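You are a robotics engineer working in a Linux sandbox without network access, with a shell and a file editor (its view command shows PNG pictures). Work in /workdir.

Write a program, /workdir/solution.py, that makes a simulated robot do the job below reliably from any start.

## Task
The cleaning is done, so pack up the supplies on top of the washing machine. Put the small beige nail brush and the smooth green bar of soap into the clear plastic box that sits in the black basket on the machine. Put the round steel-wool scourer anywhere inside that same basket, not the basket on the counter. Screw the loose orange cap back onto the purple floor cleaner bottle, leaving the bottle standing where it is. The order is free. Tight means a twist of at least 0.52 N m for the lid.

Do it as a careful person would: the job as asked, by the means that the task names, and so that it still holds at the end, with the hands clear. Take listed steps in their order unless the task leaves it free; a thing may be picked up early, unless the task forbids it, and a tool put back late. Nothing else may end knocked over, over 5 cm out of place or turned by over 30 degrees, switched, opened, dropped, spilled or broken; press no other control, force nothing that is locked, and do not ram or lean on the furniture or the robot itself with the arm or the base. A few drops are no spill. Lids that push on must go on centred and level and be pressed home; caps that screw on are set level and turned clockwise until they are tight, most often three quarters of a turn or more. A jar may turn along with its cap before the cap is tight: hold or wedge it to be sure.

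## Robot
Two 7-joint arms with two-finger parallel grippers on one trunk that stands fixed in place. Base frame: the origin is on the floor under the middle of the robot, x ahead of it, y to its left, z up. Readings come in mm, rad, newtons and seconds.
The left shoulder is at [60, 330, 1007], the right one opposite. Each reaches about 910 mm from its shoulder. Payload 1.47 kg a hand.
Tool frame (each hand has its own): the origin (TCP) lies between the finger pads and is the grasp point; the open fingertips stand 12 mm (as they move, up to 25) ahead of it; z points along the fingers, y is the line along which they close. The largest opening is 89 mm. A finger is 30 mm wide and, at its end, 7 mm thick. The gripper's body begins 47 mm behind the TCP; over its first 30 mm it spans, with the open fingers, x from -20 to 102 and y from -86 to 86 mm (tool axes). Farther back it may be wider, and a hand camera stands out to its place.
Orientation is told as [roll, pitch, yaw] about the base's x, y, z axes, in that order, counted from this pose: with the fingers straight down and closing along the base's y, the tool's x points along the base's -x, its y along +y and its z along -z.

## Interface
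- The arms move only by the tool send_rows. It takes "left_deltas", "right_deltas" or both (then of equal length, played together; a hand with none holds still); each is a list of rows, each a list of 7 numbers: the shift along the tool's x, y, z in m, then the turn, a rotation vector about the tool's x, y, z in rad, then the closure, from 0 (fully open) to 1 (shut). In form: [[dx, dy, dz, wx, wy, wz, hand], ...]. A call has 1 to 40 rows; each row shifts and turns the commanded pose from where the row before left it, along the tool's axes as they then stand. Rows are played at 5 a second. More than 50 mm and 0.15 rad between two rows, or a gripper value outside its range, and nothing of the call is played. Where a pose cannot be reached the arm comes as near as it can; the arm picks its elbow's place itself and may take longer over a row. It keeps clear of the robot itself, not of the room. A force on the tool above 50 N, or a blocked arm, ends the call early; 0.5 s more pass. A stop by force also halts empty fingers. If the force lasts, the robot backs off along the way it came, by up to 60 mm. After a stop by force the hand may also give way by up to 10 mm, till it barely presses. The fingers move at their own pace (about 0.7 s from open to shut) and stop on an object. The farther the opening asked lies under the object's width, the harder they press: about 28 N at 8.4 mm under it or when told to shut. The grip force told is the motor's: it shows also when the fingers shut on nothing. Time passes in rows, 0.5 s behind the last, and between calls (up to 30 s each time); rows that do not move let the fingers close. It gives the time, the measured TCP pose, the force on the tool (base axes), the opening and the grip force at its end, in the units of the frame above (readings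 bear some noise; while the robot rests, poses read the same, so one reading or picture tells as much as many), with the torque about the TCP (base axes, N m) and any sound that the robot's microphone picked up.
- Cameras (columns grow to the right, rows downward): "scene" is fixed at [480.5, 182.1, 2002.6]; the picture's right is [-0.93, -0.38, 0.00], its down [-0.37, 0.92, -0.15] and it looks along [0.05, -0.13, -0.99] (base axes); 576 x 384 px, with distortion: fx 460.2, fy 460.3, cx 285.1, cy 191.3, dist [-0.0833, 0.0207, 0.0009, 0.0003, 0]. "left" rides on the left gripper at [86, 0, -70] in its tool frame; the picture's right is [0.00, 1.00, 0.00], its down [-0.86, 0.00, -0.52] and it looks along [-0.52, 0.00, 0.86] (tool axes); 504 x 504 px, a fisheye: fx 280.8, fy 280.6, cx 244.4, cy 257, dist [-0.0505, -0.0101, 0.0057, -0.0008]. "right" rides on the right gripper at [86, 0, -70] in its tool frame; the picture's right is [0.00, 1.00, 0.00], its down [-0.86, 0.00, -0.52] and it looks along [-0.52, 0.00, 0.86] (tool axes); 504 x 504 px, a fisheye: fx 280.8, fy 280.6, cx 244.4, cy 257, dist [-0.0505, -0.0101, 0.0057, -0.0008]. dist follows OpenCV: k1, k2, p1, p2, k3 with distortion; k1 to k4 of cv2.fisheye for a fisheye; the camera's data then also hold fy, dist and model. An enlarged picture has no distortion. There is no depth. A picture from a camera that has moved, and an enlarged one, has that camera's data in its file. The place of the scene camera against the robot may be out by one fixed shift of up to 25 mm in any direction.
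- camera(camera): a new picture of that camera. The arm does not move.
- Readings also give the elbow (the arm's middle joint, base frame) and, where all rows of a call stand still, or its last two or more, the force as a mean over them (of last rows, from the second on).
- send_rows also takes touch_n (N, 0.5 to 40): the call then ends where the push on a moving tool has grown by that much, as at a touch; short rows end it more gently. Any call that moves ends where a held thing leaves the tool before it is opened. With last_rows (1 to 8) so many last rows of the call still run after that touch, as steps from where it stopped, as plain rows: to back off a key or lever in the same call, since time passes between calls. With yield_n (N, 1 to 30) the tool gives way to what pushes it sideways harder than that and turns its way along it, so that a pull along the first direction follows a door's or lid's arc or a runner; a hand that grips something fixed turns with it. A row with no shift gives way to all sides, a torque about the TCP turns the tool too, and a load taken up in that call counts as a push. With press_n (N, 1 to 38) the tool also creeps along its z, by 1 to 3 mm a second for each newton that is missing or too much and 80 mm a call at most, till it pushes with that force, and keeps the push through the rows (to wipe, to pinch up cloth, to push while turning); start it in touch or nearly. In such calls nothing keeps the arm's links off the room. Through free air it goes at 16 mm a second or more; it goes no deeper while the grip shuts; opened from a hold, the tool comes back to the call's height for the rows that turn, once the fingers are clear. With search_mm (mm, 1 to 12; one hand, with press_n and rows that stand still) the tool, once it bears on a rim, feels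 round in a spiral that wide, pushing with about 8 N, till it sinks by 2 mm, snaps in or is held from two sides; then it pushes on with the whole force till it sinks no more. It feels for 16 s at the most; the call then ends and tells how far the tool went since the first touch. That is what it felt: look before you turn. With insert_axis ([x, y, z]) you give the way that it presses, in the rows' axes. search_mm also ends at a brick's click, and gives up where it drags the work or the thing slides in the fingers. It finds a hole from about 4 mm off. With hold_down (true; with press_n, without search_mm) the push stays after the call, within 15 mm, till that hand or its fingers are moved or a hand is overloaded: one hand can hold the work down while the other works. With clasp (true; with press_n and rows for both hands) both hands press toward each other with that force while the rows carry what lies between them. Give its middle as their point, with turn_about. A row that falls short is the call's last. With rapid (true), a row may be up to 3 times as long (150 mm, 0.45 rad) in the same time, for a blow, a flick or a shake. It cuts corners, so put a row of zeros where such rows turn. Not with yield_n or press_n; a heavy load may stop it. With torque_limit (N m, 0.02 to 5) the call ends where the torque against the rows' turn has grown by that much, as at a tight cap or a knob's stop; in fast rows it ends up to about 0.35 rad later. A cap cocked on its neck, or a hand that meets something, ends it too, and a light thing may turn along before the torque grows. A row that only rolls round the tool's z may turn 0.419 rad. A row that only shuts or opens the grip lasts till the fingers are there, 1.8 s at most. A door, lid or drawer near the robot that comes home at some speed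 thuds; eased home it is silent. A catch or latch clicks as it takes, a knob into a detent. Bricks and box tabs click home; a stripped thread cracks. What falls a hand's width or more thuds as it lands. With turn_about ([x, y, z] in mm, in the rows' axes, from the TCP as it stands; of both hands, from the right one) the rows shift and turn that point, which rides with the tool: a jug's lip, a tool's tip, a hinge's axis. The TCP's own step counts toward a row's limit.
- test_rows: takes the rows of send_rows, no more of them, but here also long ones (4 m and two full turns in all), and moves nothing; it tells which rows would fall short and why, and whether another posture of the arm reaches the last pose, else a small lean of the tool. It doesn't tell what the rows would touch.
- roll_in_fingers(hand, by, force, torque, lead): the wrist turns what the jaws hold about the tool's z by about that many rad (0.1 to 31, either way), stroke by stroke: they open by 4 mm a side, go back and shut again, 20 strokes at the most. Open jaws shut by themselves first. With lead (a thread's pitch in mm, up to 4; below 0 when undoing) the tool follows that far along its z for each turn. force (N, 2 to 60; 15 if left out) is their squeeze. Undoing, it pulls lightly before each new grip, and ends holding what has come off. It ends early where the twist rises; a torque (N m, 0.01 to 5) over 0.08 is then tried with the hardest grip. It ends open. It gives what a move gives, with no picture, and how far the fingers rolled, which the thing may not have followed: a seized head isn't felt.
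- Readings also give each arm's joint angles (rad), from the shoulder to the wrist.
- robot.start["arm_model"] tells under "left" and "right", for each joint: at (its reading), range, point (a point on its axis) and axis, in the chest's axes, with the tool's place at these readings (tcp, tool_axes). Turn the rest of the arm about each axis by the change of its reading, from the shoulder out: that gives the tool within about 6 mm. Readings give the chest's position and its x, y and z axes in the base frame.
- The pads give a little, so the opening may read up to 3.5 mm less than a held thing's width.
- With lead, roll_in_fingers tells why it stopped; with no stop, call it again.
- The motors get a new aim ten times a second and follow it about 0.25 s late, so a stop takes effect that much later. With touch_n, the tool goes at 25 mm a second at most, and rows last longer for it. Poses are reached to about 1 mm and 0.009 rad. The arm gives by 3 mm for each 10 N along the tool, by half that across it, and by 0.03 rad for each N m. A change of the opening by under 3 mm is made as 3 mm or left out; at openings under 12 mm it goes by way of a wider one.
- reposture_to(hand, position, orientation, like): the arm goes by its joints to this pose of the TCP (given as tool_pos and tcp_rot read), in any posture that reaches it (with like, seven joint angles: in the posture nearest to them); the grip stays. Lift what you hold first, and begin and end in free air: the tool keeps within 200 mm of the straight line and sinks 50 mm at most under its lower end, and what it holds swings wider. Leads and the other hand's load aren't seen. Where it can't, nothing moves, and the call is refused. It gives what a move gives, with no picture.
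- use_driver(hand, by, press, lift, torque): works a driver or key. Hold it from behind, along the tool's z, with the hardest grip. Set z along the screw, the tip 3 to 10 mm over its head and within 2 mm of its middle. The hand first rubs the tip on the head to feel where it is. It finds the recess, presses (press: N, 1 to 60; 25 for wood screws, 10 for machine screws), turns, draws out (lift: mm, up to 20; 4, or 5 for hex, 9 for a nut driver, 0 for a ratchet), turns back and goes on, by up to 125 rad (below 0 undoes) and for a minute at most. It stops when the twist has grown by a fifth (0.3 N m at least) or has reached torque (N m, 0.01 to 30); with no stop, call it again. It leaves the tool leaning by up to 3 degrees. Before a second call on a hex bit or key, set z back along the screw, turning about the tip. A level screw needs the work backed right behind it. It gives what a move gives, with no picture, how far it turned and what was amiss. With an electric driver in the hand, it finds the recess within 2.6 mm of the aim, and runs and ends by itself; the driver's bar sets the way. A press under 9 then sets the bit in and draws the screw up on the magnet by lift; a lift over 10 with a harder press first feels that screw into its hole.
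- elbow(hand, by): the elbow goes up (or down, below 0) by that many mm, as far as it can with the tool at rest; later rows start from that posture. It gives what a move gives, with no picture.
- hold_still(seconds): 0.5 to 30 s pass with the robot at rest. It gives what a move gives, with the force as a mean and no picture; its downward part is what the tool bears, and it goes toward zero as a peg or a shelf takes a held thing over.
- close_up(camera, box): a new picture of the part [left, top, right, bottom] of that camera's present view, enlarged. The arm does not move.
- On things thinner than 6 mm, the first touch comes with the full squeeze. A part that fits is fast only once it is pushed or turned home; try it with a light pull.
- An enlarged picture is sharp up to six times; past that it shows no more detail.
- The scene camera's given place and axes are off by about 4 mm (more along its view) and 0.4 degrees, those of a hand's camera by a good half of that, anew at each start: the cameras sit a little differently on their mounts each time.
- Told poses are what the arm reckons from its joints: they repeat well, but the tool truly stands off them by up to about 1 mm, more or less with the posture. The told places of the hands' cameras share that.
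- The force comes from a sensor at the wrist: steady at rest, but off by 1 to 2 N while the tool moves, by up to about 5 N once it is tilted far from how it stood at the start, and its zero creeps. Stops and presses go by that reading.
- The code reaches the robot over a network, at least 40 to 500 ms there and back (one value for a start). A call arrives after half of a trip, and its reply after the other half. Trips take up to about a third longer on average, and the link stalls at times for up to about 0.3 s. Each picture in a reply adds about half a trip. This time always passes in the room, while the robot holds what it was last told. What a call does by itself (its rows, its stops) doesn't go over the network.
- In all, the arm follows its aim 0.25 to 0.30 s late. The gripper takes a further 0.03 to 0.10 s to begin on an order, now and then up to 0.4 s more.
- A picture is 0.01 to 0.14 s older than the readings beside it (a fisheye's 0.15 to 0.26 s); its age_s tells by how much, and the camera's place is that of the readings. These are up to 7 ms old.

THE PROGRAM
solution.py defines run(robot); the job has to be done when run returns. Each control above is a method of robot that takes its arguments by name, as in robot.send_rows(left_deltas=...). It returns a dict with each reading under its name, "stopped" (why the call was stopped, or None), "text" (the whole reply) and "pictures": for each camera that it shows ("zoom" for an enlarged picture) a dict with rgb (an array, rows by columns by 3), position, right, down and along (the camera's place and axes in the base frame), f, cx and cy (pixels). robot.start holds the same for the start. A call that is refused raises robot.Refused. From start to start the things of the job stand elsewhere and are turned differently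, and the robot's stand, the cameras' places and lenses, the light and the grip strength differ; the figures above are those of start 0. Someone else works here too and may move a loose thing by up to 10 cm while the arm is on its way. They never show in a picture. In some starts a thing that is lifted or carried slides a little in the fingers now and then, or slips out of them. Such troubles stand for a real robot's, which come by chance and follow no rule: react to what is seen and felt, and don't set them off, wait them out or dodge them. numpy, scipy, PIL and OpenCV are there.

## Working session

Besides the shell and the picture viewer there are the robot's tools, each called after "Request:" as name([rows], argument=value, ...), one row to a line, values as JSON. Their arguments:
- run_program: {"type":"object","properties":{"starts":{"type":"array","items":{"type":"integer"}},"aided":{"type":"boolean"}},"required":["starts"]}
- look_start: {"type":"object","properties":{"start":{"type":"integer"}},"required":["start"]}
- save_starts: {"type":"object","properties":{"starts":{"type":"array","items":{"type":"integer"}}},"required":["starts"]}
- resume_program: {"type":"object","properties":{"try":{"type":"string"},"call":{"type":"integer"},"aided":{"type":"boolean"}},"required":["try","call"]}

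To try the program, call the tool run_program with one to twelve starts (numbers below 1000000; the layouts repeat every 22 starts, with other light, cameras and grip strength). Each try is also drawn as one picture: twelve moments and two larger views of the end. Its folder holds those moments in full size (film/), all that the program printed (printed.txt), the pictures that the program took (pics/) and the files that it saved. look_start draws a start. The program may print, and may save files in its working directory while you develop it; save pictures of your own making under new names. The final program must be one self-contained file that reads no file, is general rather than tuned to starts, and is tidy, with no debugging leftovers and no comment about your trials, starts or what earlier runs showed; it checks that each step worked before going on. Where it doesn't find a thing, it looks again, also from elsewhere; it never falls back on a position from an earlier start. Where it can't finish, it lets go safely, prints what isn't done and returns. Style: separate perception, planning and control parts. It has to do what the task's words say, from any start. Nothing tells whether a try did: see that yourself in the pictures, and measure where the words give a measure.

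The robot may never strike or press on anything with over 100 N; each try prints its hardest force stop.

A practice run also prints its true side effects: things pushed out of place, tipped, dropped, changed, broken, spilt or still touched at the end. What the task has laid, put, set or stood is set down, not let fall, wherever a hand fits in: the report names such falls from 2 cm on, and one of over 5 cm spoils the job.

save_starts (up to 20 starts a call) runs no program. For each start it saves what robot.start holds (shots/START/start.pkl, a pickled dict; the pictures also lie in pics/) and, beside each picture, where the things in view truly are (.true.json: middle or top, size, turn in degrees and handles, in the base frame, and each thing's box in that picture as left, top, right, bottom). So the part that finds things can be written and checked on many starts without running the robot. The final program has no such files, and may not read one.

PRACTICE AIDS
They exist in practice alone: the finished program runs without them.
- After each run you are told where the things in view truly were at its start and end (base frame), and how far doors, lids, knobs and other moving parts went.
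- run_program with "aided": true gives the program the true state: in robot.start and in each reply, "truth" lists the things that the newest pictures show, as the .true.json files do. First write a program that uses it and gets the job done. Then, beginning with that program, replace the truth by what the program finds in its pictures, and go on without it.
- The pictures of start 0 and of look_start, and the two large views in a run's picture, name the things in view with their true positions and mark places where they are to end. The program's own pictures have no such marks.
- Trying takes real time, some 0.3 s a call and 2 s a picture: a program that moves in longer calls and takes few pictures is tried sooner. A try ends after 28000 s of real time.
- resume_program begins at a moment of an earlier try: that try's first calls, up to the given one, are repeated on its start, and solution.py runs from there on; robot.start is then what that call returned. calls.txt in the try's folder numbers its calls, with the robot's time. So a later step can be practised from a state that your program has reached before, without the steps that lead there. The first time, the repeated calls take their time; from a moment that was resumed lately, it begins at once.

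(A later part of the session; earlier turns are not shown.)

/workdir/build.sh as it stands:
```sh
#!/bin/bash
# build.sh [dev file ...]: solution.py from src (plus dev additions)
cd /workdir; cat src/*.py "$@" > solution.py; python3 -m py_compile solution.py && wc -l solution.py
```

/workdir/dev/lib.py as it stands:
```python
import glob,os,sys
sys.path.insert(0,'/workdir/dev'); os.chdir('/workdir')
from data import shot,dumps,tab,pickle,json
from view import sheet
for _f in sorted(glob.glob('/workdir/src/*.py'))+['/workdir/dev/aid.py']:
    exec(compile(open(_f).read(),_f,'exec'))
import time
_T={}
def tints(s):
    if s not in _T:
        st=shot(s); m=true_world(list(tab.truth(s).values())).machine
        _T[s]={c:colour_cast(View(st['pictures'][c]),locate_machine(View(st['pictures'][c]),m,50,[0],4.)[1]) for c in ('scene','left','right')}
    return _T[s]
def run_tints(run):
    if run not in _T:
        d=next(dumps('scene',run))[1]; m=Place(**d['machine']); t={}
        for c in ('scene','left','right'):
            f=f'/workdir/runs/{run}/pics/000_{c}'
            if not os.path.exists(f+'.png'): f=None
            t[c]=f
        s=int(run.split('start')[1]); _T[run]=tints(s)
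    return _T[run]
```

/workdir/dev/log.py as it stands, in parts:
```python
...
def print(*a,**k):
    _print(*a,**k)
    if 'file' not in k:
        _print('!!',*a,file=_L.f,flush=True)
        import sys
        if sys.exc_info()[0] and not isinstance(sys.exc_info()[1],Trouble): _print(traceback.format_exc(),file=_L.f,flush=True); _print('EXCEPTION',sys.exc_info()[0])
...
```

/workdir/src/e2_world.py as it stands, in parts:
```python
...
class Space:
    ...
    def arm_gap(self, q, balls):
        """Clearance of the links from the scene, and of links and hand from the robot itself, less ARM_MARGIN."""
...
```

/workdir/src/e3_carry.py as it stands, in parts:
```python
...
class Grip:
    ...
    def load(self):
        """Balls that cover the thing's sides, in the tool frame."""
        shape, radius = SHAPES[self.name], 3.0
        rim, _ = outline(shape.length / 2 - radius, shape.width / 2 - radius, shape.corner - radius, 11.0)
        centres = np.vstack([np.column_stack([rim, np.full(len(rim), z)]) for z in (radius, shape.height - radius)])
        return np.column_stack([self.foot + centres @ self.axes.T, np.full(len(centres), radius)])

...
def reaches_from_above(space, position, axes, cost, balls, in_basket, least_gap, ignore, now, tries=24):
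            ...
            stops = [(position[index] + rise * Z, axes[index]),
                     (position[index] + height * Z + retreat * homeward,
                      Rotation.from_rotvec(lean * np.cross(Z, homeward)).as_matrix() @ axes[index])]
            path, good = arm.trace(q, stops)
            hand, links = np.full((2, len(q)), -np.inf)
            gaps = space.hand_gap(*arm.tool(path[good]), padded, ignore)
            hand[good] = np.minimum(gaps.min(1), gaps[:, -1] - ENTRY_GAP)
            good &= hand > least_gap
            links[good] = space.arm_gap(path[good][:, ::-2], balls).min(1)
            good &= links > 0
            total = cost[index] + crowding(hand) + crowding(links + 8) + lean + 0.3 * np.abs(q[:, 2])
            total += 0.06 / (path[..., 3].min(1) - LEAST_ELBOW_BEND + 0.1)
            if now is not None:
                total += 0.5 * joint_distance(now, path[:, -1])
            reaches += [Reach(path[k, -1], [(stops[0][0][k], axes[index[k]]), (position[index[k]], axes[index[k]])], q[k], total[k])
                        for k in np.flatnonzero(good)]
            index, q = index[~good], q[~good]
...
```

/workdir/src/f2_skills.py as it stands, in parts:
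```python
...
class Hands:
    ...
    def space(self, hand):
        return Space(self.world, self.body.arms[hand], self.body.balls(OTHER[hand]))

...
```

```bash
cd /workdir && python3 - <<'EOF'
def sub(f,a,b,n=1):
    s=open('src/'+f).read(); assert s.count(a)>=1,(f,a); open('src/'+f,'w').write(s.replace(a,b))
sub('e3_carry.py','links[good] = space.arm_gap(path[good][:, ::-2], balls).min(1)','links[good] = space.arm_gap(path[good][:, [0, *range(path.shape[1] - 1, 0, -2)]], balls).min(1)')
EOF
export OMP_NUM_THREADS=1; (python3 dev/fake.py $(seq 0 10) > /tmp/f1.txt 2>&1 &) ; python3 dev/fake.py $(seq 11 21) > /tmp/f2.txt 2>&1; sleep 15; cat /tmp/f1.txt /tmp/f2.txt | grep -v "screwed on with"; ./build.sh dev/log.py
```

```text
===== 0 LEFT [] cpu 20 calls 87 r cap:l20 lllrrrrrr soap:l0 lll brush:l-30 llll scourer:l0 lllll
===== 1 LEFT [] cpu 18 calls 87 r cap:l10 lllrrrrrr soap:l-20 lll brush:l-20 llll scourer:l-20 lllll
===== 2 LEFT [] cpu 22 calls 90 r cap:l20 lllrrrrr soap:l-20 llll brush:r-30 rrrrrr scourer:l10 lllll
===== 3 LEFT [] cpu 17 calls 87 r cap:l10 lllrrrrrr soap:l-20 lll brush:l-20 llll scourer:l-20 lllll
===== 4 LEFT [] cpu 18 calls 87 r cap:l20 llllrrrrr soap:l0 lll brush:l-30 llll scourer:l10 lllll
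===== 5 LEFT [] cpu 25 calls 104 r cap:l20 lllrrrrrr soap:l-10 lllll brush:r0 rrrrr brush:l-20 lll scourer:l-10 lllll
===== 6 LEFT [] cpu 25 calls 102 r cap:l20 lllrrrrr soap:l-20 llll brush:r0 rrrrr brush:l-10 lll scourer:l-20 lllll
===== 7 LEFT [] cpu 13 calls 89 r cap:l10 lllrrrrrrrr soap:l0 lll brush:l-20 llll scourer:l-10 lllll
===== 8 LEFT [] cpu 30 calls 105 r cap:l10 lllrrrrrrr soap:l-10 llll brush:r10 rrrrr brush:l-20 llll scourer:l-10 lllll
===== 9 LEFT [] cpu 29 calls 106 r cap:l10 lllrrrrrrr soap:l-30 lllll brush:r0 rrrrr brush:l-30 llll scourer:l-30 lllll
===== 10 LEFT [] cpu 17 calls 87 r cap:l10 lllrrrrrr soap:l0 lll brush:l-30 llll scourer:l-10 lllll
===== 11 LEFT [] cpu 16 calls 87 r cap:l10 lllrrrrrr soap:l-20 lll brush:l-40 llll scourer:l-30 lllll
===== 12 LEFT [] cpu 28 calls 105 r cap:l20 lllrrrrrrr soap:l-10 llll brush:r0 rrrrr brush:l-20 llll scourer:l-10 lllll
===== 13 LEFT [] cpu 17 calls 87 r cap:l10 lllrrrrrr soap:l-10 lll brush:l-40 llll scourer:l-10 lllll
===== 14 LEFT [] cpu 16 calls 87 r cap:l10 lllrrrrrr soap:l0 lll brush:l-20 llll scourer:l0 lllll
===== 15 LEFT [] cpu 17 calls 87 r cap:l10 lllrrrrrr soap:l-10 lll brush:l-20 llll scourer:l-10 lllll
===== 16 LEFT [] cpu 25 calls 104 r cap:l10 lllrrrrrr soap:l-20 lllll brush:r0 rrrrr brush:l-20 lll scourer:l10 lllll
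===== 17 LEFT [] cpu 15 calls 91 r cap:l20 llllrrrr soap:l-20 lllll brush:r-30 rrrrrr scourer:l-30 lllll
===== 18 LEFT [] cpu 23 calls 105 r cap:l0 lllrrrrrrr soap:l-10 lllll brush:r0 rrrrr brush:l-20 lll scourer:l-20 lllll
===== 19 LEFT [] cpu 25 calls 104 r cap:l10 lllrrrrrr soap:l-20 lllll brush:r0 rrrrr brush:l-10 lll scourer:l-30 lllll
===== 20 LEFT [] cpu 24 calls 103 r cap:l10 lllrrrrrr soap:l-20 llll brush:r0 rrrrr brush:l-20 lll scourer:l-20 lllll
===== 21 LEFT [] cpu 23 calls 89 l cap:r0 rrrlllllllll soap:r0 rr brush:r10 rrrr scourer:r-10 rrrrr
2010 solution.py
```

Request:
run_program(starts=[101,102,103,104,105,106], aided=true)

```text
start 101: the program ran to its end; ended at 665 s after 440 calls; force stops 0; side effects: floor cleaner was pushed out of place; picture: runs/018_start101/film.png
truly, at the start (base frame, mm): nail brush middle [690.0, -210.0, 867.0], turned 90.0 degrees; clear box top [739.0, 241.0, 858.0], turned 108.0 degrees; bar of soap middle [439.0, -211.0, 867.0], turned 92.0 degrees; steel scourer middle [410.0, -33.0, 867.0], turned 0.0 degrees; spare basket middle [762.0, 247.0, 923.0], turned 108.0 degrees; cleaner bottle middle [394.0, 190.0, 975.0], turned 0.0 degrees; washer power button middle [388.0, -102.0, 850.0], slid to -0.0 (shut 0.0, open 2.0); washer start button middle [407.0, -137.0, 850.0], slid to -0.0 (shut 0.0, open 2.0); lid middle [400.0, 60.0, 862.0], turned 0.0 degrees
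truly, at the end (base frame, mm): nail brush middle [725.0, 276.0, 875.0], turned 154.0 degrees; clear box top [739.0, 241.0, 858.0], turned 108.0 degrees; bar of soap middle [753.0, 200.0, 873.0], turned 167.0 degrees; steel scourer middle [410.0, -33.0, 867.0], turned 0.0 degrees; spare basket middle [762.0, 247.0, 923.0], turned 108.0 degrees; cleaner bottle middle [370.0, 101.0, 974.0], turned 85.0 degrees; lid middle [370.0, 101.0, 1090.0], turned -96.0 degrees
truly, parts that move: washer power button slides from 0 (shut) to 2 (open) mm: -0 at the start, -0 to -0 on the way, -0 at the end; washer start button slides from 0 (shut) to 2 (open) mm: -0 at the start, -0 to -0 on the way, -0 at the end; washing machine lid turns from 0 (shut) to 98 (open) degrees: -0 at the start, -0 to -0 on the way, -0 at the end; first louvre pane turns from 0 (shut) to 55 (open) degrees: 0 at the start, 0 to 0 on the way, 0 at the end
Trouble: the fingers did not get hold of the cap on the bottle
Trouble: the cap cannot be found
Trouble: the fingers did not get hold of the cap on the bottle
Trouble: stopped in row 3 (left hand): the arm was blocked (arm near the other arm); the commanded pose is now the measured one
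Trouble: the fingers did not get hold of the cap on the bottle
Trouble: the left arm finds no way
Trouble: the box is no longer there
Not done: the cap is not screwed tight on the bottle
calls 440 time 664.7

start 102: the program ran to its end; ended at 476 s after 300 calls; force stops 0; side effects: floor cleaner was pushed out of place; picture: runs/018_start102/film.png
truly, at the start (base frame, mm): nail brush middle [690.0, -210.0, 867.0], turned 90.0 degrees; clear box top [615.0, 129.0, 858.0], turned 86.0 degrees; bar of soap middle [439.0, -212.0, 867.0], turned 92.0 degrees; steel scourer middle [401.0, -54.0, 867.0], turned -119.0 degrees; spare basket middle [639.0, 125.0, 923.0], turned 86.0 degrees; cleaner bottle middle [394.0, 190.0, 975.0], turned 0.0 degrees; washer start button middle [407.0, -137.0, 850.0], slid to -0.0 (shut 0.0, open 2.0); washer power button middle [388.0, -102.0, 850.0], slid to -0.0 (shut 0.0, open 2.0); lid middle [400.0, 60.0, 862.0], turned 0.0 degrees
truly, at the end (base frame, mm): nail brush middle [619.0, 173.0, 875.0], turned -145.0 degrees; bar of soap middle [615.0, 92.0, 873.0], turned -3.0 degrees; steel scourer middle [617.0, 113.0, 902.0], turned -167.0 degrees; spare basket middle [639.0, 125.0, 923.0], turned 86.0 degrees; cleaner bottle middle [388.0, 128.0, 974.0], turned -178.0 degrees; lid middle [388.0, 128.0, 1090.0], turned -29.0 degrees
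truly, parts that move: washer start button slides from 0 (shut) to 2 (open) mm: -0 at the start, -0 to -0 on the way, -0 at the end; washer power button slides from 0 (shut) to 2 (open) mm: -0 at the start, -0 to -0 on the way, -0 at the end; washing machine lid turns from 0 (shut) to 98 (open) degrees: -0 at the start, -0 to -0 on the way, -0 at the end; first louvre pane turns from 0 (shut) to 55 (open) degrees: 0 at the start, 0 to 0 on the way, 0 at the end; second louvre pane turns from 0 (shut) to 55 (open) degrees: 0 at the start, 0 to 0 on the way, 0 at the end; washer water valve turns from 0 (shut) to 90 (open) degrees: -0 at the start, -0 to -0 on the way, -0 at the end
Trouble: the fingers did not get hold of the cap on the bottle
Trouble: the cap is no longer on the bottle
Trouble: the cap cannot be found
Trouble: the bottle is no longer there
Trouble: the cap cannot be found
Not done: the cap is not screwed tight on the bottle
calls 300 time 475.7

start 103: the program ran to its end; ended at 810 s after 557 calls; force stops 0; side effects: none; picture: runs/018_start103/film.png
truly, at the start (base frame, mm): nail brush middle [690.0, -210.0, 867.0], turned 90.0 degrees; clear box top [695.0, 133.0, 858.0], turned 63.0 degrees; bar of soap middle [439.0, -211.0, 868.0], turned 92.0 degrees; steel scourer middle [412.0, -87.0, 869.0], turned 8.0 degrees; spare basket middle [716.0, 121.0, 923.0], turned 63.0 degrees; cleaner bottle middle [411.0, 195.0, 974.0], turned -79.0 degrees; washer power button middle [388.0, -102.0, 850.0], slid to -0.0 (shut 0.0, open 2.0); washer start button middle [407.0, -137.0, 850.0], slid to -0.0 (shut 0.0, open 2.0); lid middle [400.0, 60.0, 862.0], turned 0.0 degrees
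truly, at the end (base frame, mm): nail brush middle [684.0, 100.0, 875.0], turned -165.0 degrees; bar of soap middle [721.0, 166.0, 873.0], turned -177.0 degrees; steel scourer middle [708.0, 155.0, 904.0], turned -126.0 degrees; spare basket middle [716.0, 121.0, 923.0], turned 63.0 degrees; cleaner bottle middle [394.0, 178.0, 974.0], turned -150.0 degrees; lid middle [394.0, 178.0, 1090.0], turned 95.0 degrees
truly, parts that move: washer power button slides from 0 (shut) to 2 (open) mm: -0 at the start, -0 to -0 on the way, -0 at the end; washer start button slides from 0 (shut) to 2 (open) mm: -0 at the start, -0 to -0 on the way, -0 at the end; washing machine lid turns from 0 (shut) to 98 (open) degrees: -0 at the start, -0 to -0 on the way, -0 at the end; first louvre pane turns from 0 (shut) to 55 (open) degrees: 0 at the start, 0 to 0 on the way, 0 at the end; second louvre pane turns from 0 (shut) to 55 (open) degrees: 0 at the start, 0 to 0 on the way, 0 at the end; louvre lever turns from 0 (shut) to 55 (open) degrees: 0 at the start, 0 to 0 on the way, 0 at the end
Trouble: the cap does not get tight
Trouble: the cap does not get tight
Trouble: the bottle is no longer there
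Trouble: the cap cannot be found
Trouble: the fingers did not get hold of the cap on the bottle
Trouble: stopped in row 6 (left hand): the held thing left the tool; the commanded pose is now the measured one
Not done: the cap is not screwed tight on the bottle
calls 555 time 809.4

start 104: the program ran to its end; ended at 889 s after 589 calls; force stops 0; side effects: none; picture: runs/018_start104/film.png
truly, at the start (base frame, mm): nail brush middle [740.0, -210.0, 867.0], turned 90.0 degrees; clear box top [760.0, 127.0, 858.0], turned -47.0 degrees; bar of soap middle [489.0, -212.0, 867.0], turned 92.0 degrees; steel scourer middle [450.0, -72.0, 869.0], turned -81.0 degrees; spare basket middle [741.0, 112.0, 923.0], turned -47.0 degrees; cleaner bottle middle [444.0, 190.0, 975.0], turned 0.0 degrees
truly, at the end (base frame, mm): nail brush middle [787.0, 100.0, 875.0], turned -177.0 degrees; bar of soap middle [734.0, 154.0, 873.0], turned -137.0 degrees; steel scourer middle [741.0, 144.0, 904.0], turned -138.0 degrees; spare basket middle [741.0, 112.0, 923.0], turned -47.0 degrees; cleaner bottle middle [448.0, 180.0, 974.0], turned -130.0 degrees; lid middle [448.0, 180.0, 1090.0], turned 110.0 degrees; first louvre pane middle [225.0, 588.0, 1424.0], turned to 0.0 degrees (shut 0.0, open 55.0)
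truly, parts that move: washer power button slides from 0 (shut) to 2 (open) mm: -0 at the start, -0 to -0 on the way, -0 at the end; washer start button slides from 0 (shut) to 2 (open) mm: -0 at the start, -0 to -0 on the way, -0 at the end; washing machine lid turns from 0 (shut) to 98 (open) degrees: -0 at the start, -0 to -0 on the way, -0 at the end; first louvre pane turns from 0 (shut) to 55 (open) degrees: 0 at the start, 0 to 0 on the way, 0 at the end; second louvre pane turns from 0 (shut) to 55 (open) degrees: 0 at the start, 0 to 0 on the way, 0 at the end; louvre lever turns from 0 (shut) to 55 (open) degrees: 0 at the start, 0 to 0 on the way, 0 at the end; fourth louvre pane turns from 0 (shut) to 55 (open) degrees: 0 at the start, 0 to 0 on the way, 0 at the end
Trouble: the cap does not get tight
Trouble: the fingers did not get hold of the cap on the bottle
Trouble: the cap cannot be found
Trouble: the fingers did not get hold of the cap on the bottle
Trouble: the fingers did not get hold of the cap on the bottle
Trouble: stopped in row 10 (left hand): the held thing left the tool; the commanded pose is now the measured one
Not done: the cap is not screwed tight on the bottle
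calls 589 time 889.0

start 105: the program ran to its end; ended at 901 s after 663 calls; force stops 0; side effects: none; picture: runs/018_start105/film.png
truly, at the start (base frame, mm): nail brush middle [740.0, -210.0, 867.0], turned 90.0 degrees; clear box top [759.0, 124.0, 858.0], turned -26.0 degrees; bar of soap middle [489.0, -211.0, 868.0], turned 92.0 degrees; steel scourer middle [452.0, -70.0, 869.0], turned 171.0 degrees; spare basket middle [746.0, 103.0, 923.0], turned -26.0 degrees; cleaner bottle middle [451.0, 159.0, 974.0], turned 120.0 degrees; lid middle [450.0, 60.0, 862.0], turned 0.0 degrees
truly, at the end (base frame, mm): nail brush middle [725.0, 141.0, 875.0], turned -126.0 degrees; clear box top [759.0, 124.0, 858.0], turned -26.0 degrees; bar of soap middle [802.0, 103.0, 873.0], turned -133.0 degrees; steel scourer middle [785.0, 114.0, 902.0], turned -169.0 degrees; spare basket middle [746.0, 103.0, 923.0], turned -26.0 degrees; cleaner bottle middle [436.0, 147.0, 974.0], turned 45.0 degrees; lid middle [436.0, 147.0, 1090.0], turned 90.0 degrees; first louvre pane middle [225.0, 588.0, 1424.0], turned to 0.0 degrees (shut 0.0, open 55.0); second louvre pane middle [225.0, 588.0, 1492.0], turned to 0.0 degrees (shut 0.0, open 55.0)
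truly, parts that move: washer power button slides from 0 (shut) to 2 (open) mm: -0 at the start, -0 to -0 on the way, -0 at the end; washer start button slides from 0 (shut) to 2 (open) mm: -0 at the start, -0 to -0 on the way, -0 at the end; washing machine lid turns from 0 (shut) to 98 (open) degrees: -0 at the start, -0 to -0 on the way, -0 at the end; first louvre pane turns from 0 (shut) to 55 (open) degrees: 0 at the start, 0 to 0 on the way, 0 at the end; second louvre pane turns from 0 (shut) to 55 (open) degrees: 0 at the start, 0 to 0 on the way, 0 at the end; louvre lever turns from 0 (shut) to 55 (open) degrees: 0 at the start, 0 to 0 on the way, 0 at the end; fourth louvre pane turns from 0 (shut) to 55 (open) degrees: 0 at the start, 0 to 0 on the way, 0 at the end; glass spray trigger turns from 0 (shut) to 20 (open) degrees: -0 at the start, -0 to -0 on the way, -0 at the end
Trouble: the fingers did not get hold of the cap on the bottle
Trouble: the cap does not get tight
Trouble: the cap does not get tight
Trouble: the cap cannot be found
Trouble: the fingers did not get hold of the cap on the bottle
Not done: the cap is not screwed tight on the bottle
calls 661 time 901.2

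start 106: the program ran to its end; ended at 720 s after 587 calls; force stops 0; side effects: floor cleaner tipped; floor cleaner on the floor; floor cleaner/cap on the floor; floor cleaner was pushed out of place; floor cleaner was dropped, not set down; picture: runs/018_start106/film.png
truly, at the start (base frame, mm): nail brush middle [790.0, -160.0, 867.0], turned 90.0 degrees; clear box top [790.0, 186.0, 858.0], turned 47.0 degrees; bar of soap middle [539.0, -161.0, 868.0], turned 92.0 degrees; steel scourer middle [504.0, -11.0, 867.0], turned 104.0 degrees; spare basket middle [806.0, 168.0, 923.0], turned 47.0 degrees; cleaner bottle middle [512.0, 271.0, 974.0], turned -94.0 degrees; lid middle [500.0, 110.0, 862.0], turned 0.0 degrees
truly, at the end (base frame, mm): nail brush middle [762.0, 155.0, 875.0], turned 179.0 degrees; clear box top [790.0, 186.0, 858.0], turned 47.0 degrees; bar of soap middle [822.0, 213.0, 873.0], turned 167.0 degrees; steel scourer middle [812.0, 203.0, 904.0], turned 0.0 degrees; spare basket middle [806.0, 168.0, 923.0], turned 47.0 degrees; cleaner bottle middle [378.0, 428.0, 31.0], turned -37.0 degrees; first louvre pane middle [275.0, 638.0, 1424.0], turned to 0.0 degrees (shut 0.0, open 55.0); second louvre pane middle [275.0, 638.0, 1492.0], turned to 0.0 degrees (shut 0.0, open 55.0); laundry soap block middle [422.0, 681.0, 1382.0], turned 3.0 degrees
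truly, parts that move: washer power button slides from 0 (shut) to 2 (open) mm: -0 at the start, -0 to -0 on the way, -0 at the end; washer start button slides from 0 (shut) to 2 (open) mm: -0 at the start, -0 to -0 on the way, -0 at the end; washing machine lid turns from 0 (shut) to 98 (open) degrees: -0 at the start, -0 to -0 on the way, -0 at the end; first louvre pane turns from 0 (shut) to 55 (open) degrees: 0 at the start, 0 to 0 on the way, 0 at the end; second louvre pane turns from 0 (shut) to 55 (open) degrees: 0 at the start, 0 to 0 on the way, 0 at the end; louvre lever turns from 0 (shut) to 55 (open) degrees: 0 at the start, 0 to 0 on the way, 0 at the end
Trouble: the cap does not get tight
Trouble: the cap cannot be found
Trouble: the cap does not get tight
Trouble: the cap cannot be found
Trouble: the fingers did not get hold of the cap on the bottle
Not done: the cap is not screwed tight on the bottle
calls 585 time 720.2
```

```bash
cd /workdir && for s in 101 103; do echo == $s; cut -c1-200 runs/018_start$s/log.txt | grep -v "^    fit_" | awk '/^HOLD_BOTTLE/{f=1} f{print; n++} /^!!/{if(f) exit} n>62{exit}' ; done
```

```text
== 101
HOLD_BOTTLE left
REST right
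  #24 t32 repost l  [ 405.7  164.2 1247.1] w 39.5 27.9 F [0.0, 0.2, 0.2] 0.0 
  #25 t34 repost l  [ 396.2  186.7 1167.6] w 39.5 27.7 F [-0.2, 0.5, -0.4] 0.01 
    find bottle by left #27 (392 186 7) err (-2 -4 7) tilt 2 z 975 
  #28 t36 send_r r  [ 194.9 -563.7 1290.1] w 84.0 0.1 F [-0.1, 0.1, 0.0] 0.01 
  #29 t38 repost r  [ 417.8 -326.3 1214.3] w 84.0 0.1 F [0.0, 0.1, -0.1] 0.0 
  #30 t41 repost r  [ 240.1   52.5 1135.4] w 84.0 0.0 F [-0.1, 0.0, -0.1] 0.01 
  #31 t43 repost r  [ 309.6  185.4 1017.3] w 84.0 0.1 F [0.1, 0.1, 0.0] 0.0 
    find bottle by right #33 (401 189 3) err (7 -1 3) tilt 2 z 975 
    check_bottle (395 188 2) err (1 -2 2) tilt 2 z 975 
  #36 t48 send_r r {'touch_n': 3} [363.9 188.3 960.2] w 84.0 0.0 F [-1.5, 0.3, 0.4] 0.0 
  #37 t50 send_r r  [364.1 188.3 960.3] w 68.0 0.0 F [-2.6, 0.0, -0.2] 0.02 
  #38 t51 send_r r  [364.  187.7 960.8] w 58.7 23.6 F [-2.7, 0.3, 0.5] 0.05 
SEAT_CAP left
    check_grip cap change [-0.6  0.   2.9] -0.5 shift -1.9 err [0.5 0.3 2.9] tilt 0 
    mouth [ 390.9  187.8 1083.3] 
  #42 t53 send_r l  [ 394.8  187.7 1141.4] w 39.5 27.9 F [0.0, 0.1, -0.1] 0.01 
  #43 t55 send_r l {'touch_n': 3} [ 394.5  187.8 1130.9] w 39.5 27.5 F [0.0, 0.4, -0.2] 0.02 stopped in row 6 (left hand): TOUCH
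  #44 t57 send_r l {'press_n': 8} [ 394.7  187.8 1130.8] w 39.5 28.2 F [-3.5, 0.1, 7.9] 0.01 
  #45 t60 send_r l {'press_n': 8, 'search_mm': 5} [ 393.   187.6 1113.7] w 39.5 28.3 F [-0.7, 0.2, -0.1] 0.02 stopped in row 5 (left hand): it sank and bears again, or is held from two sides the left 
  #46 t61 send_r l  [ 393.   187.6 1113.7] w 57.6 0.1 F [-0.1, 0.2, -0.4] 0.01 
  #47 t62 send_r l  [ 391.2  188.4 1109.7] w 57.6 0.0 F [0.0, 0.1, -0.5] 0.01 
TIGHTEN_CAP left 
  #48 t64 send_r l  [ 390.4  187.9 1109.9] w 57.6 0.1 F [-0.2, 0.0, 0.0] 0.0 
  #49 t66 send_r l  [ 390.9  187.9 1110.1] w 39.5 27.8 F [-2.5, -0.2, 0.3] -0.01 
  #50 t70 send_r l {'torque_limit': 0.25} [ 390.6  188.3 1108.9] w 39.5 28.0 F [0.3, 2.2, 1.5] 0.02 
    wind 1.80 0.02 
  #51 t71 send_r l  [ 391.1  187.7 1108.1] w 57.6 0.0 F [-0.2, -0.1, 0.1] 0.0 
  #52 t74 send_r l  [ 391.1  188.4 1108. ] w 57.6 0.1 F [0.2, -0.1, -0.1] 0.0 
  #53 t76 send_r l  [ 390.7  188.6 1108.2] w 39.5 28.2 F [-0.3, -0.1, 0.0] -0.01 
  #54 t79 send_r l {'torque_limit': 0.25} [ 390.9  188.3 1107.3] w 39.5 27.3 F [0.2, 0.6, 2.2] 0.03 
    wind 1.80 0.03 
  #55 t81 send_r l  [ 390.7  188.6 1106.6] w 57.6 0.0 F [0.0, -0.2, 0.0] 0.0 
  #56 t84 send_r l  [ 390.6  188.5 1107. ] w 57.6 0.0 F [-0.2, 0.0, 0.0] 0.0 
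  #57 t86 send_r l  [ 390.5  188.4 1107. ] w 39.5 28.1 F [0.1, 0.4, 0.0] 0.02 
  #58 t89 send_r l {'torque_limit': 0.25} [ 391.   188.4 1106.8] w 39.5 28.0 F [-0.9, 0.7, 1.0] -0.4 stopped in row 9 (left hand): the torque grew by the amount asked
  #59 t90 send_r l {'torque_limit': 0.25} [ 390.6  188.6 1106.6] w 39.5 27.6 F [-1.1, 0.6, 0.1] -0.44 stopped in row 2 (left hand): the torque grew by the amount asked
  #60 t91 send_r l {'torque_limit': 0.25} [ 391.1  189.  1106.6] w 39.5 28.1 F [1.1, 1.7, -0.2] -0.52 stopped in row 2 (left hand): the torque grew by the amount asked
  #61 t92 send_r l {'torque_limit': 0.25} [ 391.1  188.2 1106.9] w 39.5 27.3 F [0.9, 1.2, 0.2] -0.37 stopped in row 2 (left hand): the torque grew by the amount asked
  #62 t93 send_r l {'torque_limit': 0.25} [ 391.5  188.4 1106.6] w 39.5 27.6 F [1.3, 1.4, 0.1] -0.44 stopped in row 2 (left hand): the torque grew by the amount asked
  #63 t94 send_r l {'torque_limit': 0.25} [ 391.3  187.6 1106.5] w 39.5 27.3 F [2.3, 1.7, -0.1] -0.49 stopped in row 2 (left hand): the torque grew by the amount asked
  #64 t95 send_r l {'torque_limit': 0.25} [ 392.2  187.4 1106.4] w 39.5 27.5 F [2.2, 1.2, 0.0] -0.31 stopped in row 2 (left hand): the torque grew by the amount asked
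  #65 t96 send_r l {'torque_limit': 0.25} [ 392.9  187.4 1106.3] w 39.5 27.5 F [2.0, 1.2, -0.1] -0.42 stopped in row 2 (left hand): the torque grew by the amount asked
  #66 t97 send_r l {'torque_limit': 0.25} [ 393.2  187.  1106.2] w 39.5 27.0 F [1.7, 1.7, -0.1] -0.5 stopped in row 2 (left hand): the torque grew by the amount asked
  #67 t98 send_r l {'torque_limit': 0.25} [ 393.7  186.8 1106.3] w 39.5 28.0 F [2.0, 1.1, -0.2] -0.32 stopped in row 2 (left hand): the torque grew by the amount asked
  #68 t100 send_r l {'torque_limit': 0.25} [ 394.  186. 1106.] w 39.5 27.8 F [1.3, 1.5, -0.1] -0.35 stopped in row 2 (left hand): the torque grew by the amount asked
  #69 t100 send_r l {'torque_limit': 0.25} [ 394.7  186.4 1106. ] w 39.5 27.6 F [0.9, 2.1, 0.0] -0.48 stopped in row 2 (left hand): the torque grew by the amount asked
    wind 1.80 0.02 
  #70 t102 send_r l  [ 394.2  185.9 1105.9] w 57.6 0.0 F [0.1, 0.1, -0.1] 0.0 
  #71 t104 send_r l  [ 391.6  188.5 1106.2] w 57.6 0.0 F [0.0, -0.1, -0.2] 0.01 
  #72 t106 send_r l  [ 391.8  187.3 1107.9] w 39.1 28.1 F [2.0, -2.4, 3.0] 0.04 
  #73 t107 send_r l {'torque_limit': 0.25} [ 392.7  187.2 1107.6] w 39.1 27.6 F [1.7, 1.0, -0.4] -0.37 stopped in row 2 (left hand): the torque grew by the amount asked
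  #74 t108 send_r l {'torque_limit': 0.25} [ 392.8  186.8 1107.6] w 39.1 27.0 F [2.6, 1.6, -0.6] -0.51 stopped in row 2 (left hand): the torque grew by the amount asked
  #75 t109 send_r l {'torque_limit': 0.25} [ 393.3  186.9 1107.9] w 39.1 27.2 F [2.0, 1.1, 0.1] -0.36 stopped in row 2 (left hand): the torque grew by the amount asked
  #76 t110 send_r l {'torque_limit': 0.25} [ 393.5  186.6 1108. ] w 39.1 27.2 F [2.3, 1.5, 0.0] -0.42 stopped in row 2 (left hand): the torque grew by the amount asked
  #77 t111 send_r l {'torque_limit': 0.25} [ 393.8  186.7 1108.1] w 39.1 27.4 F [2.5, 1.9, 0.1] -0.48 stopped in row 2 (left hand): the torque grew by the amount asked
  #78 t112 send_r l {'torque_limit': 0.25} [ 393.8  186.4 1108.1] w 39.1 27.5 F [1.2, 1.1, 0.2] -0.36 stopped in row 2 (left hand): the torque grew by the amount asked
  #79 t113 send_r l {'torque_limit': 0.25} [ 394.3  186.1 1108. ] w 39.1 28.0 F [1.3, 1.8, 0.1] -0.4 stopped in row 2 (left hand): the torque grew by the amount asked
  #80 t114 send_r l {'torque_limit': 0.25} [ 394.8  186.1 1107.9] w 39.1 27.3 F [1.4, 1.7, 0.3] -0.31 stopped in row 2 (left hand): the torque grew by the amount asked
  #81 t115 send_r l {'torque_limit': 0.25} [ 395.5  185.8 1108. ] w 39.5 27.8 F [2.2, 2.2, -0.1] -0.52 stopped in row 2 (left hand): the torque grew by the amount asked
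  #82 t116 send_r l {'torque_limit': 0.25} [ 395.6  185.2 1108.1] w 39.5 27.1 F [1.7, 1.0, 0.1] -0.29 stopped in row 2 (left hand): the torque grew by the amount asked
  #83 t118 send_r l {'torque_limit': 0.25} [ 396.6  185.6 1108.2] w 39.5 27.8 F [2.0, 2.4, 0.5] -0.54 stopped in row 2 (left hand): the torque grew by the amount asked
== 103
HOLD_BOTTLE left
REST right
  #24 t34 repost l  [ 497.9   99.8 1159.7] w 39.1 27.6 F [0.0, -0.6, 0.2] 0.02 
  #25 t36 repost l  [ 415.   192.7 1168. ] w 39.1 27.9 F [0.2, -0.3, 0.1] -0.01 
    find bottle by left #27 (410 195 106) err (-1 0 5) tilt 0 z 974 
  #28 t38 send_r r  [ 195.1 -563.8 1290.1] w 84.1 0.1 F [0.2, 0.3, 0.3] 0.0 
  #29 t41 repost r  [ 536.  -299.2 1222. ] w 84.1 0.0 F [0.2, 0.2, -0.2] 0.01 
  #30 t43 repost r  [ 270.8   19.5 1086.6] w 84.1 0.0 F [0.1, 0.3, 0.0] 0.03 
  #31 t46 repost r  [432.1 102.6 985.2] w 84.1 0.0 F [0.1, 0.2, 0.2] 0.02 
    find bottle by right #33 (405 187 104) err (-6 -8 3) tilt 0 z 974 
    check_bottle (408 194 92) err (-3 -1 -9) tilt 0 z 974 
  #36 t52 send_r r {'touch_n': 3} [408.7 180.1 985.8] w 84.1 0.1 F [0.4, 0.1, 0.1] 0.05 
  #37 t54 send_r r  [408.6 180.3 985.8] w 67.9 0.1 F [0.3, 0.0, -0.1] 0.03 
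  #38 t55 send_r r  [410.3 179.1 985.6] w 61.2 27.8 F [2.3, -1.3, 0.6] -0.01 
SEAT_CAP left
    check_grip cap change [-0.3 -0.  -2.2] -0.7 shift 0.9 err [ 3.1  0.2 -2.4] tilt 0 
    mouth [ 412.3  193.1 1085.7] 
  #42 t58 send_r l  [ 414.3  191.9 1136.4] w 39.1 27.9 F [-0.2, 0.1, 0.0] 0.02 
  #43 t61 send_r l {'touch_n': 3} [ 415.   192.1 1112. ] w 39.1 27.7 F [-0.4, 0.3, 0.5] 0.01 stopped in row 11 (left hand): TOUCH
  #44 t62 send_r l  [ 415.  191. 1112.] w 58.0 0.1 F [-0.1, 0.3, 0.1] 0.01 
  #45 t63 send_r l  [ 412.8  194.6 1110.3] w 58.0 0.0 F [0.0, 0.0, 0.1] 0.0 
TIGHTEN_CAP left 
  #46 t66 send_r l  [ 412.6  194.2 1109.7] w 58.0 0.0 F [-0.1, 0.1, -0.2] 0.0 
  #47 t67 send_r l  [ 412.6  194.5 1110.5] w 39.1 28.1 F [-1.2, 2.5, 0.3] -0.03 
  #48 t71 send_r l {'torque_limit': 0.25} [ 411.9  193.1 1109.3] w 39.1 27.9 F [-4.6, -1.5, 3.5] 0.05 
    wind 1.80 0.05 
  #49 t73 send_r l  [ 411.3  192.9 1109.1] w 58.0 0.0 F [-0.2, 0.2, 0.1] -0.01 
  #50 t77 send_r l  [ 414.3  195.2 1108.7] w 58.0 0.1 F [-0.2, -0.1, 0.2] 0.0 
  #51 t78 send_r l  [ 414.1  196.1 1108.5] w 39.1 27.4 F [-0.6, 1.6, 0.0] 0.0 
  #52 t82 send_r l {'torque_limit': 0.25} [ 413.   193.2 1107.5] w 39.1 27.6 F [-3.6, -5.3, 2.0] 0.07 
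    wind 1.80 0.07 
  #53 t85 send_r l  [ 412.2  191.7 1107.4] w 58.0 0.1 F [0.0, 0.0, 0.1] 0.01 
  #54 t88 send_r l  [ 414.7  198.3 1106.9] w 58.0 0.0 F [0.4, -0.2, 0.0] 0.0 
  #55 t89 send_r l  [ 415.1  197.8 1107.3] w 38.9 27.6 F [1.2, -2.1, 1.0] -0.01 
  #56 t92 send_r l {'torque_limit': 0.25} [ 414.8  195.8 1106.9] w 38.9 28.0 F [0.4, -0.8, 0.4] -0.3 stopped in row 9 (left hand): the torque grew by the amount asked
  #57 t93 send_r l {'torque_limit': 0.25} [ 414.6  195.6 1106.9] w 38.9 28.1 F [-0.6, -0.3, 0.1] -0.38 stopped in row 3 (left hand): the torque grew by the amount asked
  #58 t94 send_r l {'torque_limit': 0.25} [ 414.6  195.7 1106.8] w 38.9 28.8 F [-0.9, -0.6, 0.0] -0.45 stopped in row 2 (left hand): the torque grew by the amount asked
  #59 t95 send_r l {'torque_limit': 0.25} [ 414.6  195.6 1106.8] w 38.9 28.1 F [-0.7, -0.9, 0.0] -0.54 stopped in row 2 (left hand): the torque grew by the amount asked
  #60 t97 send_r l {'torque_limit': 0.25} [ 414.   195.1 1106.8] w 38.9 27.8 F [-1.1, -0.5, -0.1] -0.65 stopped in row 3 (left hand): the torque grew by the amount asked
  #61 t98 send_r l {'torque_limit': 0.25} [ 414.7  195.7 1106.8] w 38.9 28.6 F [-1.3, -0.4, -0.1] -0.42 stopped in row 3 (left hand): the torque grew by the amount asked
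  #62 t99 send_r l {'torque_limit': 0.25} [ 414.5  195.6 1106.8] w 38.9 27.9 F [-1.2, 0.0, 0.0] -0.6 stopped in row 3 (left hand): the torque grew by the amount asked
  #63 t100 send_r l {'torque_limit': 0.25} [ 414.6  195.6 1106.8] w 38.9 27.9 F [-0.6, -0.5, 0.1] -0.62 stopped in row 3 (left hand): the torque grew by the amount asked
  #64 t102 send_r l {'torque_limit': 0.25} [ 414.5  195.9 1106.8] w 38.9 28.2 F [-1.0, -0.1, -0.3] -0.66 stopped in row 3 (left hand): the torque grew by the amount asked
  #65 t103 send_r l {'torque_limit': 0.25} [ 414.5  196.2 1106.8] w 38.9 28.0 F [-0.3, -0.4, 0.1] -0.22 stopped in row 3 (left hand): the torque grew by the amount asked
  #66 t104 send_r l {'torque_limit': 0.25} [ 414.6  196.  1106.8] w 38.9 27.8 F [-0.6, 0.2, -0.1] -0.43 stopped in row 2 (left hand): the torque grew by the amount asked
  #67 t105 send_r l {'torque_limit': 0.25} [ 414.5  196.3 1106.8] w 38.9 27.6 F [-0.8, 0.0, 0.1] -0.36 stopped in row 3 (left hand): the torque grew by the amount asked
    wind 1.80 0.00 
  #68 t106 send_r l  [ 414.5  196.6 1106.8] w 58.0 0.0 F [0.0, 0.0, 0.0] 0.0 
  #69 t109 send_r l  [ 413.   194.4 1107.3] w 58.0 0.0 F [-0.1, 0.1, -0.4] 0.01 
  #70 t111 send_r l  [ 412.4  196.9 1109. ] w 39.1 27.4 F [-1.7, 6.1, 3.8] 0.04 
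  #71 t112 send_r l {'torque_limit': 0.25} [ 412.7  197.4 1108.8] w 39.1 27.5 F [-2.5, 0.3, 0.3] -0.4 stopped in row 2 (left hand): the torque grew by the amount asked
  #72 t113 send_r l {'torque_limit': 0.25} [ 412.5  197.9 1108.7] w 39.1 27.7 F [-1.2, 1.3, 0.1] -0.46 stopped in row 2 (left hand): the torque grew by the amount asked
  #73 t114 send_r l {'torque_limit': 0.25} [ 412.6  197.4 1108.7] w 39.7 28.5 F [-1.6, 1.0, 0.1] -0.37 stopped in row 3 (left hand): the torque grew by the amount asked
  #74 t116 send_r l {'torque_limit': 0.25} [ 412.8  198.2 1108.8] w 39.7 27.8 F [-0.3, 1.1, -0.2] -0.49 stopped in row 2 (left hand): the torque grew by the amount asked
  #75 t117 send_r l {'torque_limit': 0.25} [ 413.   198.3 1109. ] w 39.1 27.9 F [-2.5, -0.5, 0.7] -0.75 stopped in row 3 (left hand): the torque grew by the amount asked
  #76 t118 send_r l {'torque_limit': 0.25} [ 413.1  199.  1109.1] w 38.9 27.9 F [-0.9, 0.4, -0.2] -0.65 stopped in row 3 (left hand): the torque grew by the amount asked
  #77 t119 send_r l {'torque_limit': 0.25} [ 413.4  199.8 1109.1] w 38.9 27.4 F [-0.5, 0.0, 0.1] -0.67 stopped in row 3 (left hand): the torque grew by the amount asked
  #78 t120 send_r l {'torque_limit': 0.25} [ 413.3  200.1 1109. ] w 38.9 26.8 F [-1.2, 0.3, -0.4] -0.43 stopped in row 3 (left hand): the torque grew by the amount asked
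  #79 t122 send_r l {'torque_limit': 0.25} [ 413.7  200.4 1108.9] w 38.9 26.9 F [-0.6, 0.4, -0.2] -0.33 stopped in row 3 (left hand): the torque grew by the amount asked
  #80 t123 send_r l {'torque_limit': 0.25} [ 413.9  200.7 1108.9] w 39.1 27.5 F [-0.9, 0.3, -0.1] -0.31 stopped in row 2 (left hand): the torque grew by the amount asked
  #81 t124 send_r l {'torque_limit': 0.25} [ 413.8  200.7 1108.9] w 39.1 27.9 F [-0.7, -0.1, -0.3] -0.18 stopped in row 2 (left hand): the torque grew by the amount asked
  #82 t125 send_r l {'torque_limit': 0.25} [ 414.2  200.7 1108.8] w 39.1 27.6 F [0.2, -0.2, -0.3] -0.54 stopped in row 2 (left hand): the torque grew by the amount asked
    wind 1.80 0.03 
```

```bash
cd /workdir && python3 - <<'EOF'
import pickle,numpy as np
for s in range(101,107):
    M=pickle.load(open(f'runs/018_start{s}/moves.pkl','rb'))
    k=[i for i,m in enumerate(M) if 'torque_limit' in m['k']]
    st=M[k[0]]['st']; print(s,'holder',st['right_tool_pos'],st['right_tcp_rot'],st['right_finger_force'])
    print('  ',' '.join('%s%.1f/%.2f'%('*' if M[i]['st']['stopped'] else '',M[i]['st']['right_gripper_width'],M[i]['st']['left_tcp_rot'][2]) for i in k[:32]))
EOF
for s in 101 102 103 104 105 106; do echo == $s; cut -c1-170 runs/018_start$s/log.txt | awk '/^HOLD_BOTTLE/{f=1} f&&/check_bottle|check_grip|mouth|touch_n|press_n/{print} /^TIGHTEN/{exit}' | grep -v fit_; done
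```

```text
101 holder [362.6, 187.5, 960.8] [0.0, -0.784, 0.04] 23.8
   58.7/2.24 58.7/2.24 *58.7/-3.01 *58.7/-3.06 *58.7/-3.11 *58.7/3.13 *58.7/3.08 *58.3/3.04 *58.3/2.99 *58.3/2.96 *58.0/2.91 *58.0/2.86 *58.0/2.82 *57.6/2.77 *57.6/-2.27 *57.2/-2.32 *57.2/-2.37 *57.2/-2.41 *56.8/-2.45 *56.8/-2.50 *56.8/-2.54 *56.8/-2.58 *56.8/-2.62 *56.4/-2.66 *56.4/-2.70 *56.0/-2.75 *52.8/-2.29 *51.7/-2.35 *50.0/-2.48 *49.6/-2.62 *49.2/2.85 49.6/2.24
102 holder [362.8, 188.6, 960.2] [0.0, -0.784, -0.009] 23.8
   58.9/1.72 58.9/1.72 *58.9/2.77 *58.9/2.71 *58.9/2.66 *58.9/2.61 *58.3/2.55 *58.3/2.50 *58.3/2.45 *58.3/2.41 *58.0/2.37 *58.0/2.33 *58.0/2.28 *57.7/2.22 *57.7/-2.79 *57.4/-2.83 *57.4/-2.88 *56.7/-2.93 *56.7/-2.98 *56.7/-3.02 *55.2/-3.06 *52.7/-3.13 *51.5/3.08 *50.8/2.93 *49.9/2.86 49.9/1.73 *50.8/2.74 51.1/1.73
103 holder [410.8, 179.6, 985.7] [0.827, -1.563, 0.78] 28.1
   60.9/1.71 60.9/1.72 *60.3/2.78 *60.3/2.72 *60.3/2.67 *60.3/2.63 *60.0/2.57 *60.0/2.52 *60.0/2.46 *60.0/2.40 *60.0/2.34 *60.0/2.29 *60.3/2.25 *60.3/2.20 *60.3/-2.79 *60.3/-2.83 *60.3/-2.88 *60.3/-2.93 *60.3/-2.99 *60.0/-3.06 *60.0/-3.12 *60.0/3.10 *60.0/3.05 *60.0/3.02 *60.0/2.98 *60.0/2.94 *60.3/-2.80 *60.0/-2.85 *60.3/-2.90 *60.3/-2.94 *60.3/-3.00 *60.3/-3.06
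104 holder [420.8, 190.4, 960.2] [0.009, -1.044, 0.065] 26.9
   60.1/-3.00 60.1/-2.99 *60.1/-1.92 *60.1/-1.98 *60.1/-2.04 *60.1/-2.10 *60.1/-2.17 *60.1/-2.23 *60.1/-2.28 *60.1/-2.34 *60.1/-2.40 *60.1/-2.46 *60.1/-2.52 *60.1/-2.58 *60.1/-1.23 *59.8/-1.30 *60.1/-1.35 *60.1/-1.41 *60.1/-1.45 *60.1/-1.50 *60.1/-1.55 *60.1/-1.60 *60.1/-1.66 *60.1/-1.72 *60.1/-1.78 *60.1/-1.84 *60.1/-1.23 *60.1/-1.30 *60.1/-1.37 *60.1/-1.43 *60.1/-1.48 *60.1/-1.53
105 holder [464.7, 139.8, 1005.9] [0.0, -1.047, 2.166] 28.1
   60.0/1.72 60.0/1.71 *60.0/2.74 *60.0/2.69 *60.0/2.64 *60.0/2.60 *60.0/2.55 *60.0/2.48 *60.0/2.42 *60.0/2.36 *60.0/2.31 *60.0/2.27 *60.0/2.24 *60.0/2.21 *60.0/-2.78 *60.0/-2.82 *60.0/-2.88 *60.0/-2.94 *60.0/-3.01 *60.0/-3.07 *60.0/-3.13 *60.0/3.11 *60.0/3.07 *60.0/3.04 *60.0/3.01 *60.0/2.98 *60.0/-2.78 *60.0/-2.82 *60.0/-2.85 *60.0/-2.89 *60.0/-2.93 *60.0/-2.97
106 holder [509.2, 255.1, 984.8] [-2.766, -1.571, -2.126] 27.3
   60.3/2.24 60.3/2.23 *60.3/-3.01 *60.3/-3.07 *60.3/-3.13 *60.3/3.09 *60.3/3.03 *60.3/2.98 *60.3/2.94 *60.1/2.89 *60.1/2.85 *60.1/2.81 *60.1/2.77 *60.1/2.73 *60.3/-2.27 *60.3/-2.31 *60.3/-2.37 *60.1/-2.43 *60.1/-2.48 *60.1/-2.54 *60.3/-2.59 *60.3/-2.63 *60.3/-2.67 *60.3/-2.71 *60.3/-2.75 *60.3/-2.79 *60.3/-2.27 *60.1/-2.31 *60.1/-2.37 *60.1/-2.42 *60.1/-2.47 *60.1/-2.53
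== 101
    check_bottle (395 188 2) err (1 -2 2) tilt 2 z 975 
  #36 t48 send_r r {'touch_n': 3} [363.9 188.3 960.2] w 84.0 0.0 F [-1.5, 0.3, 0.4] 0.0 
    check_grip cap change [-0.6  0.   2.9] -0.5 shift -1.9 err [0.5 0.3 2.9] tilt 0 
    mouth [ 390.9  187.8 1083.3] 
  #43 t55 send_r l {'touch_n': 3} [ 394.5  187.8 1130.9] w 39.5 27.5 F [0.0, 0.4, -0.2] 0.02 stopped in row 6 (left hand): TOUCH
  #44 t57 send_r l {'press_n': 8} [ 394.7  187.8 1130.8] w 39.5 28.2 F [-3.5, 0.1, 7.9] 0.01 
  #45 t60 send_r l {'press_n': 8, 'search_mm': 5} [ 393.   187.6 1113.7] w 39.5 28.3 F [-0.7, 0.2, -0.1] 0.02 stopped in row 5 (left hand): it sank and bears again, or is
== 102
    check_bottle (392 189 -0) err (-2 -1 -0) tilt 2 z 975 
  #39 t53 send_r r {'touch_n': 3} [363.9 189.3 959.8] w 84.0 0.0 F [-0.3, 0.1, -0.3] 0.01 
    check_grip cap change [ 0.1  0.  -0.3] -1.2 shift -3.1 err [-0.4 -0.1  0.5] tilt 0 
    mouth [ 390.6  187.9 1085.6] 
  #46 t60 send_r l {'touch_n': 3} [ 392.7  186.4 1131.1] w 39.7 27.6 F [-0.3, 0.1, 0.8] 0.02 stopped in row 4 (left hand): TOUCH
  #47 t61 send_r l {'press_n': 8} [ 392.9  186.1 1130.9] w 39.7 27.9 F [-0.7, 0.8, 8.1] 0.02 
  #48 t68 send_r l {'press_n': 8, 'search_mm': 5} [ 391.5  185.5 1113.7] w 39.7 27.9 F [0.7, 0.7, 0.4] 0.01 stopped in row 5 (left hand): it sank and bears again, or is h
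== 103
    check_bottle (408 194 92) err (-3 -1 -9) tilt 0 z 974 
  #36 t52 send_r r {'touch_n': 3} [408.7 180.1 985.8] w 84.1 0.1 F [0.4, 0.1, 0.1] 0.05 
    check_grip cap change [-0.3 -0.  -2.2] -0.7 shift 0.9 err [ 3.1  0.2 -2.4] tilt 0 
    mouth [ 412.3  193.1 1085.7] 
  #43 t61 send_r l {'touch_n': 3} [ 415.   192.1 1112. ] w 39.1 27.7 F [-0.4, 0.3, 0.5] 0.01 stopped in row 11 (left hand): TOUCH
== 104
    check_bottle (443 191 184) err (-1 1 4) tilt 2 z 975 
  #37 t57 send_r r {'touch_n': 3} [422.1 190.  960.8] w 83.9 0.2 F [0.0, 0.3, 0.5] -0.05 
    check_grip cap change [-1.5 -0.  -1.2] -0.1 shift 2.5 err [ 1.9  0.2 -1.5] tilt 0 
    mouth [ 442.3  197.  1085.8] 
  #44 t64 send_r l {'touch_n': 3} [ 445.1  200.6 1130.5] w 39.6 28.0 F [-0.1, -0.1, 0.2] -0.01 stopped in row 5 (left hand): TOUCH
  #45 t66 send_r l {'press_n': 8} [ 444.8  200.6 1114.6] w 39.6 28.0 F [-0.2, -0.1, 0.1] -0.01 
== 105
    check_bottle (452 158 124) err (1 -1 4) tilt 0 z 974 
  #40 t46 send_r r {'touch_n': 3} [ 464.1  140.8 1005.8] w 84.0 0.1 F [1.0, 0.9, -0.4] 0.19 
    check_grip cap change [ 0.8 -0.   1.5] -0.7 shift 0.1 err [ 1.1 -0.2  2.8] tilt 1 
    mouth [ 453.3  157.8 1083.7] 
  #47 t54 send_r l {'touch_n': 3} [ 458.7  154.9 1130.1] w 39.1 27.6 F [-0.9, 0.0, 0.4] -0.04 stopped in row 6 (left hand): TOUCH
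  #48 t56 send_r l {'press_n': 8} [ 458.7  154.8 1130. ] w 39.1 27.7 F [-1.2, 0.4, 7.8] -0.03 
  #49 t61 send_r l {'press_n': 8, 'search_mm': 5} [ 457.3  156.  1112.7] w 39.1 27.4 F [-1.1, -0.6, 0.8] -0.02 stopped in row 5 (left hand): it sank and bears again, or i
== 106
    check_bottle (512 269 80) err (0 -2 -6) tilt 0 z 974 
  #39 t46 send_r r {'touch_n': 3} [509.2 255.6 985. ] w 84.0 0.1 F [-0.3, 0.4, -0.7] -0.05 
    check_grip cap change [ 0.8  0.  -1.2] -1.0 shift -0.8 err [-1.5  1.5 -0.4] tilt 0 
    mouth [ 510.6  269.8 1085.2] 
  #46 t53 send_r l {'touch_n': 3} [ 509.2  269.6 1110.5] w 39.2 28.0 F [-0.2, 0.2, 0.6] 0.0 stopped in row 10 (left hand): TOUCH
```

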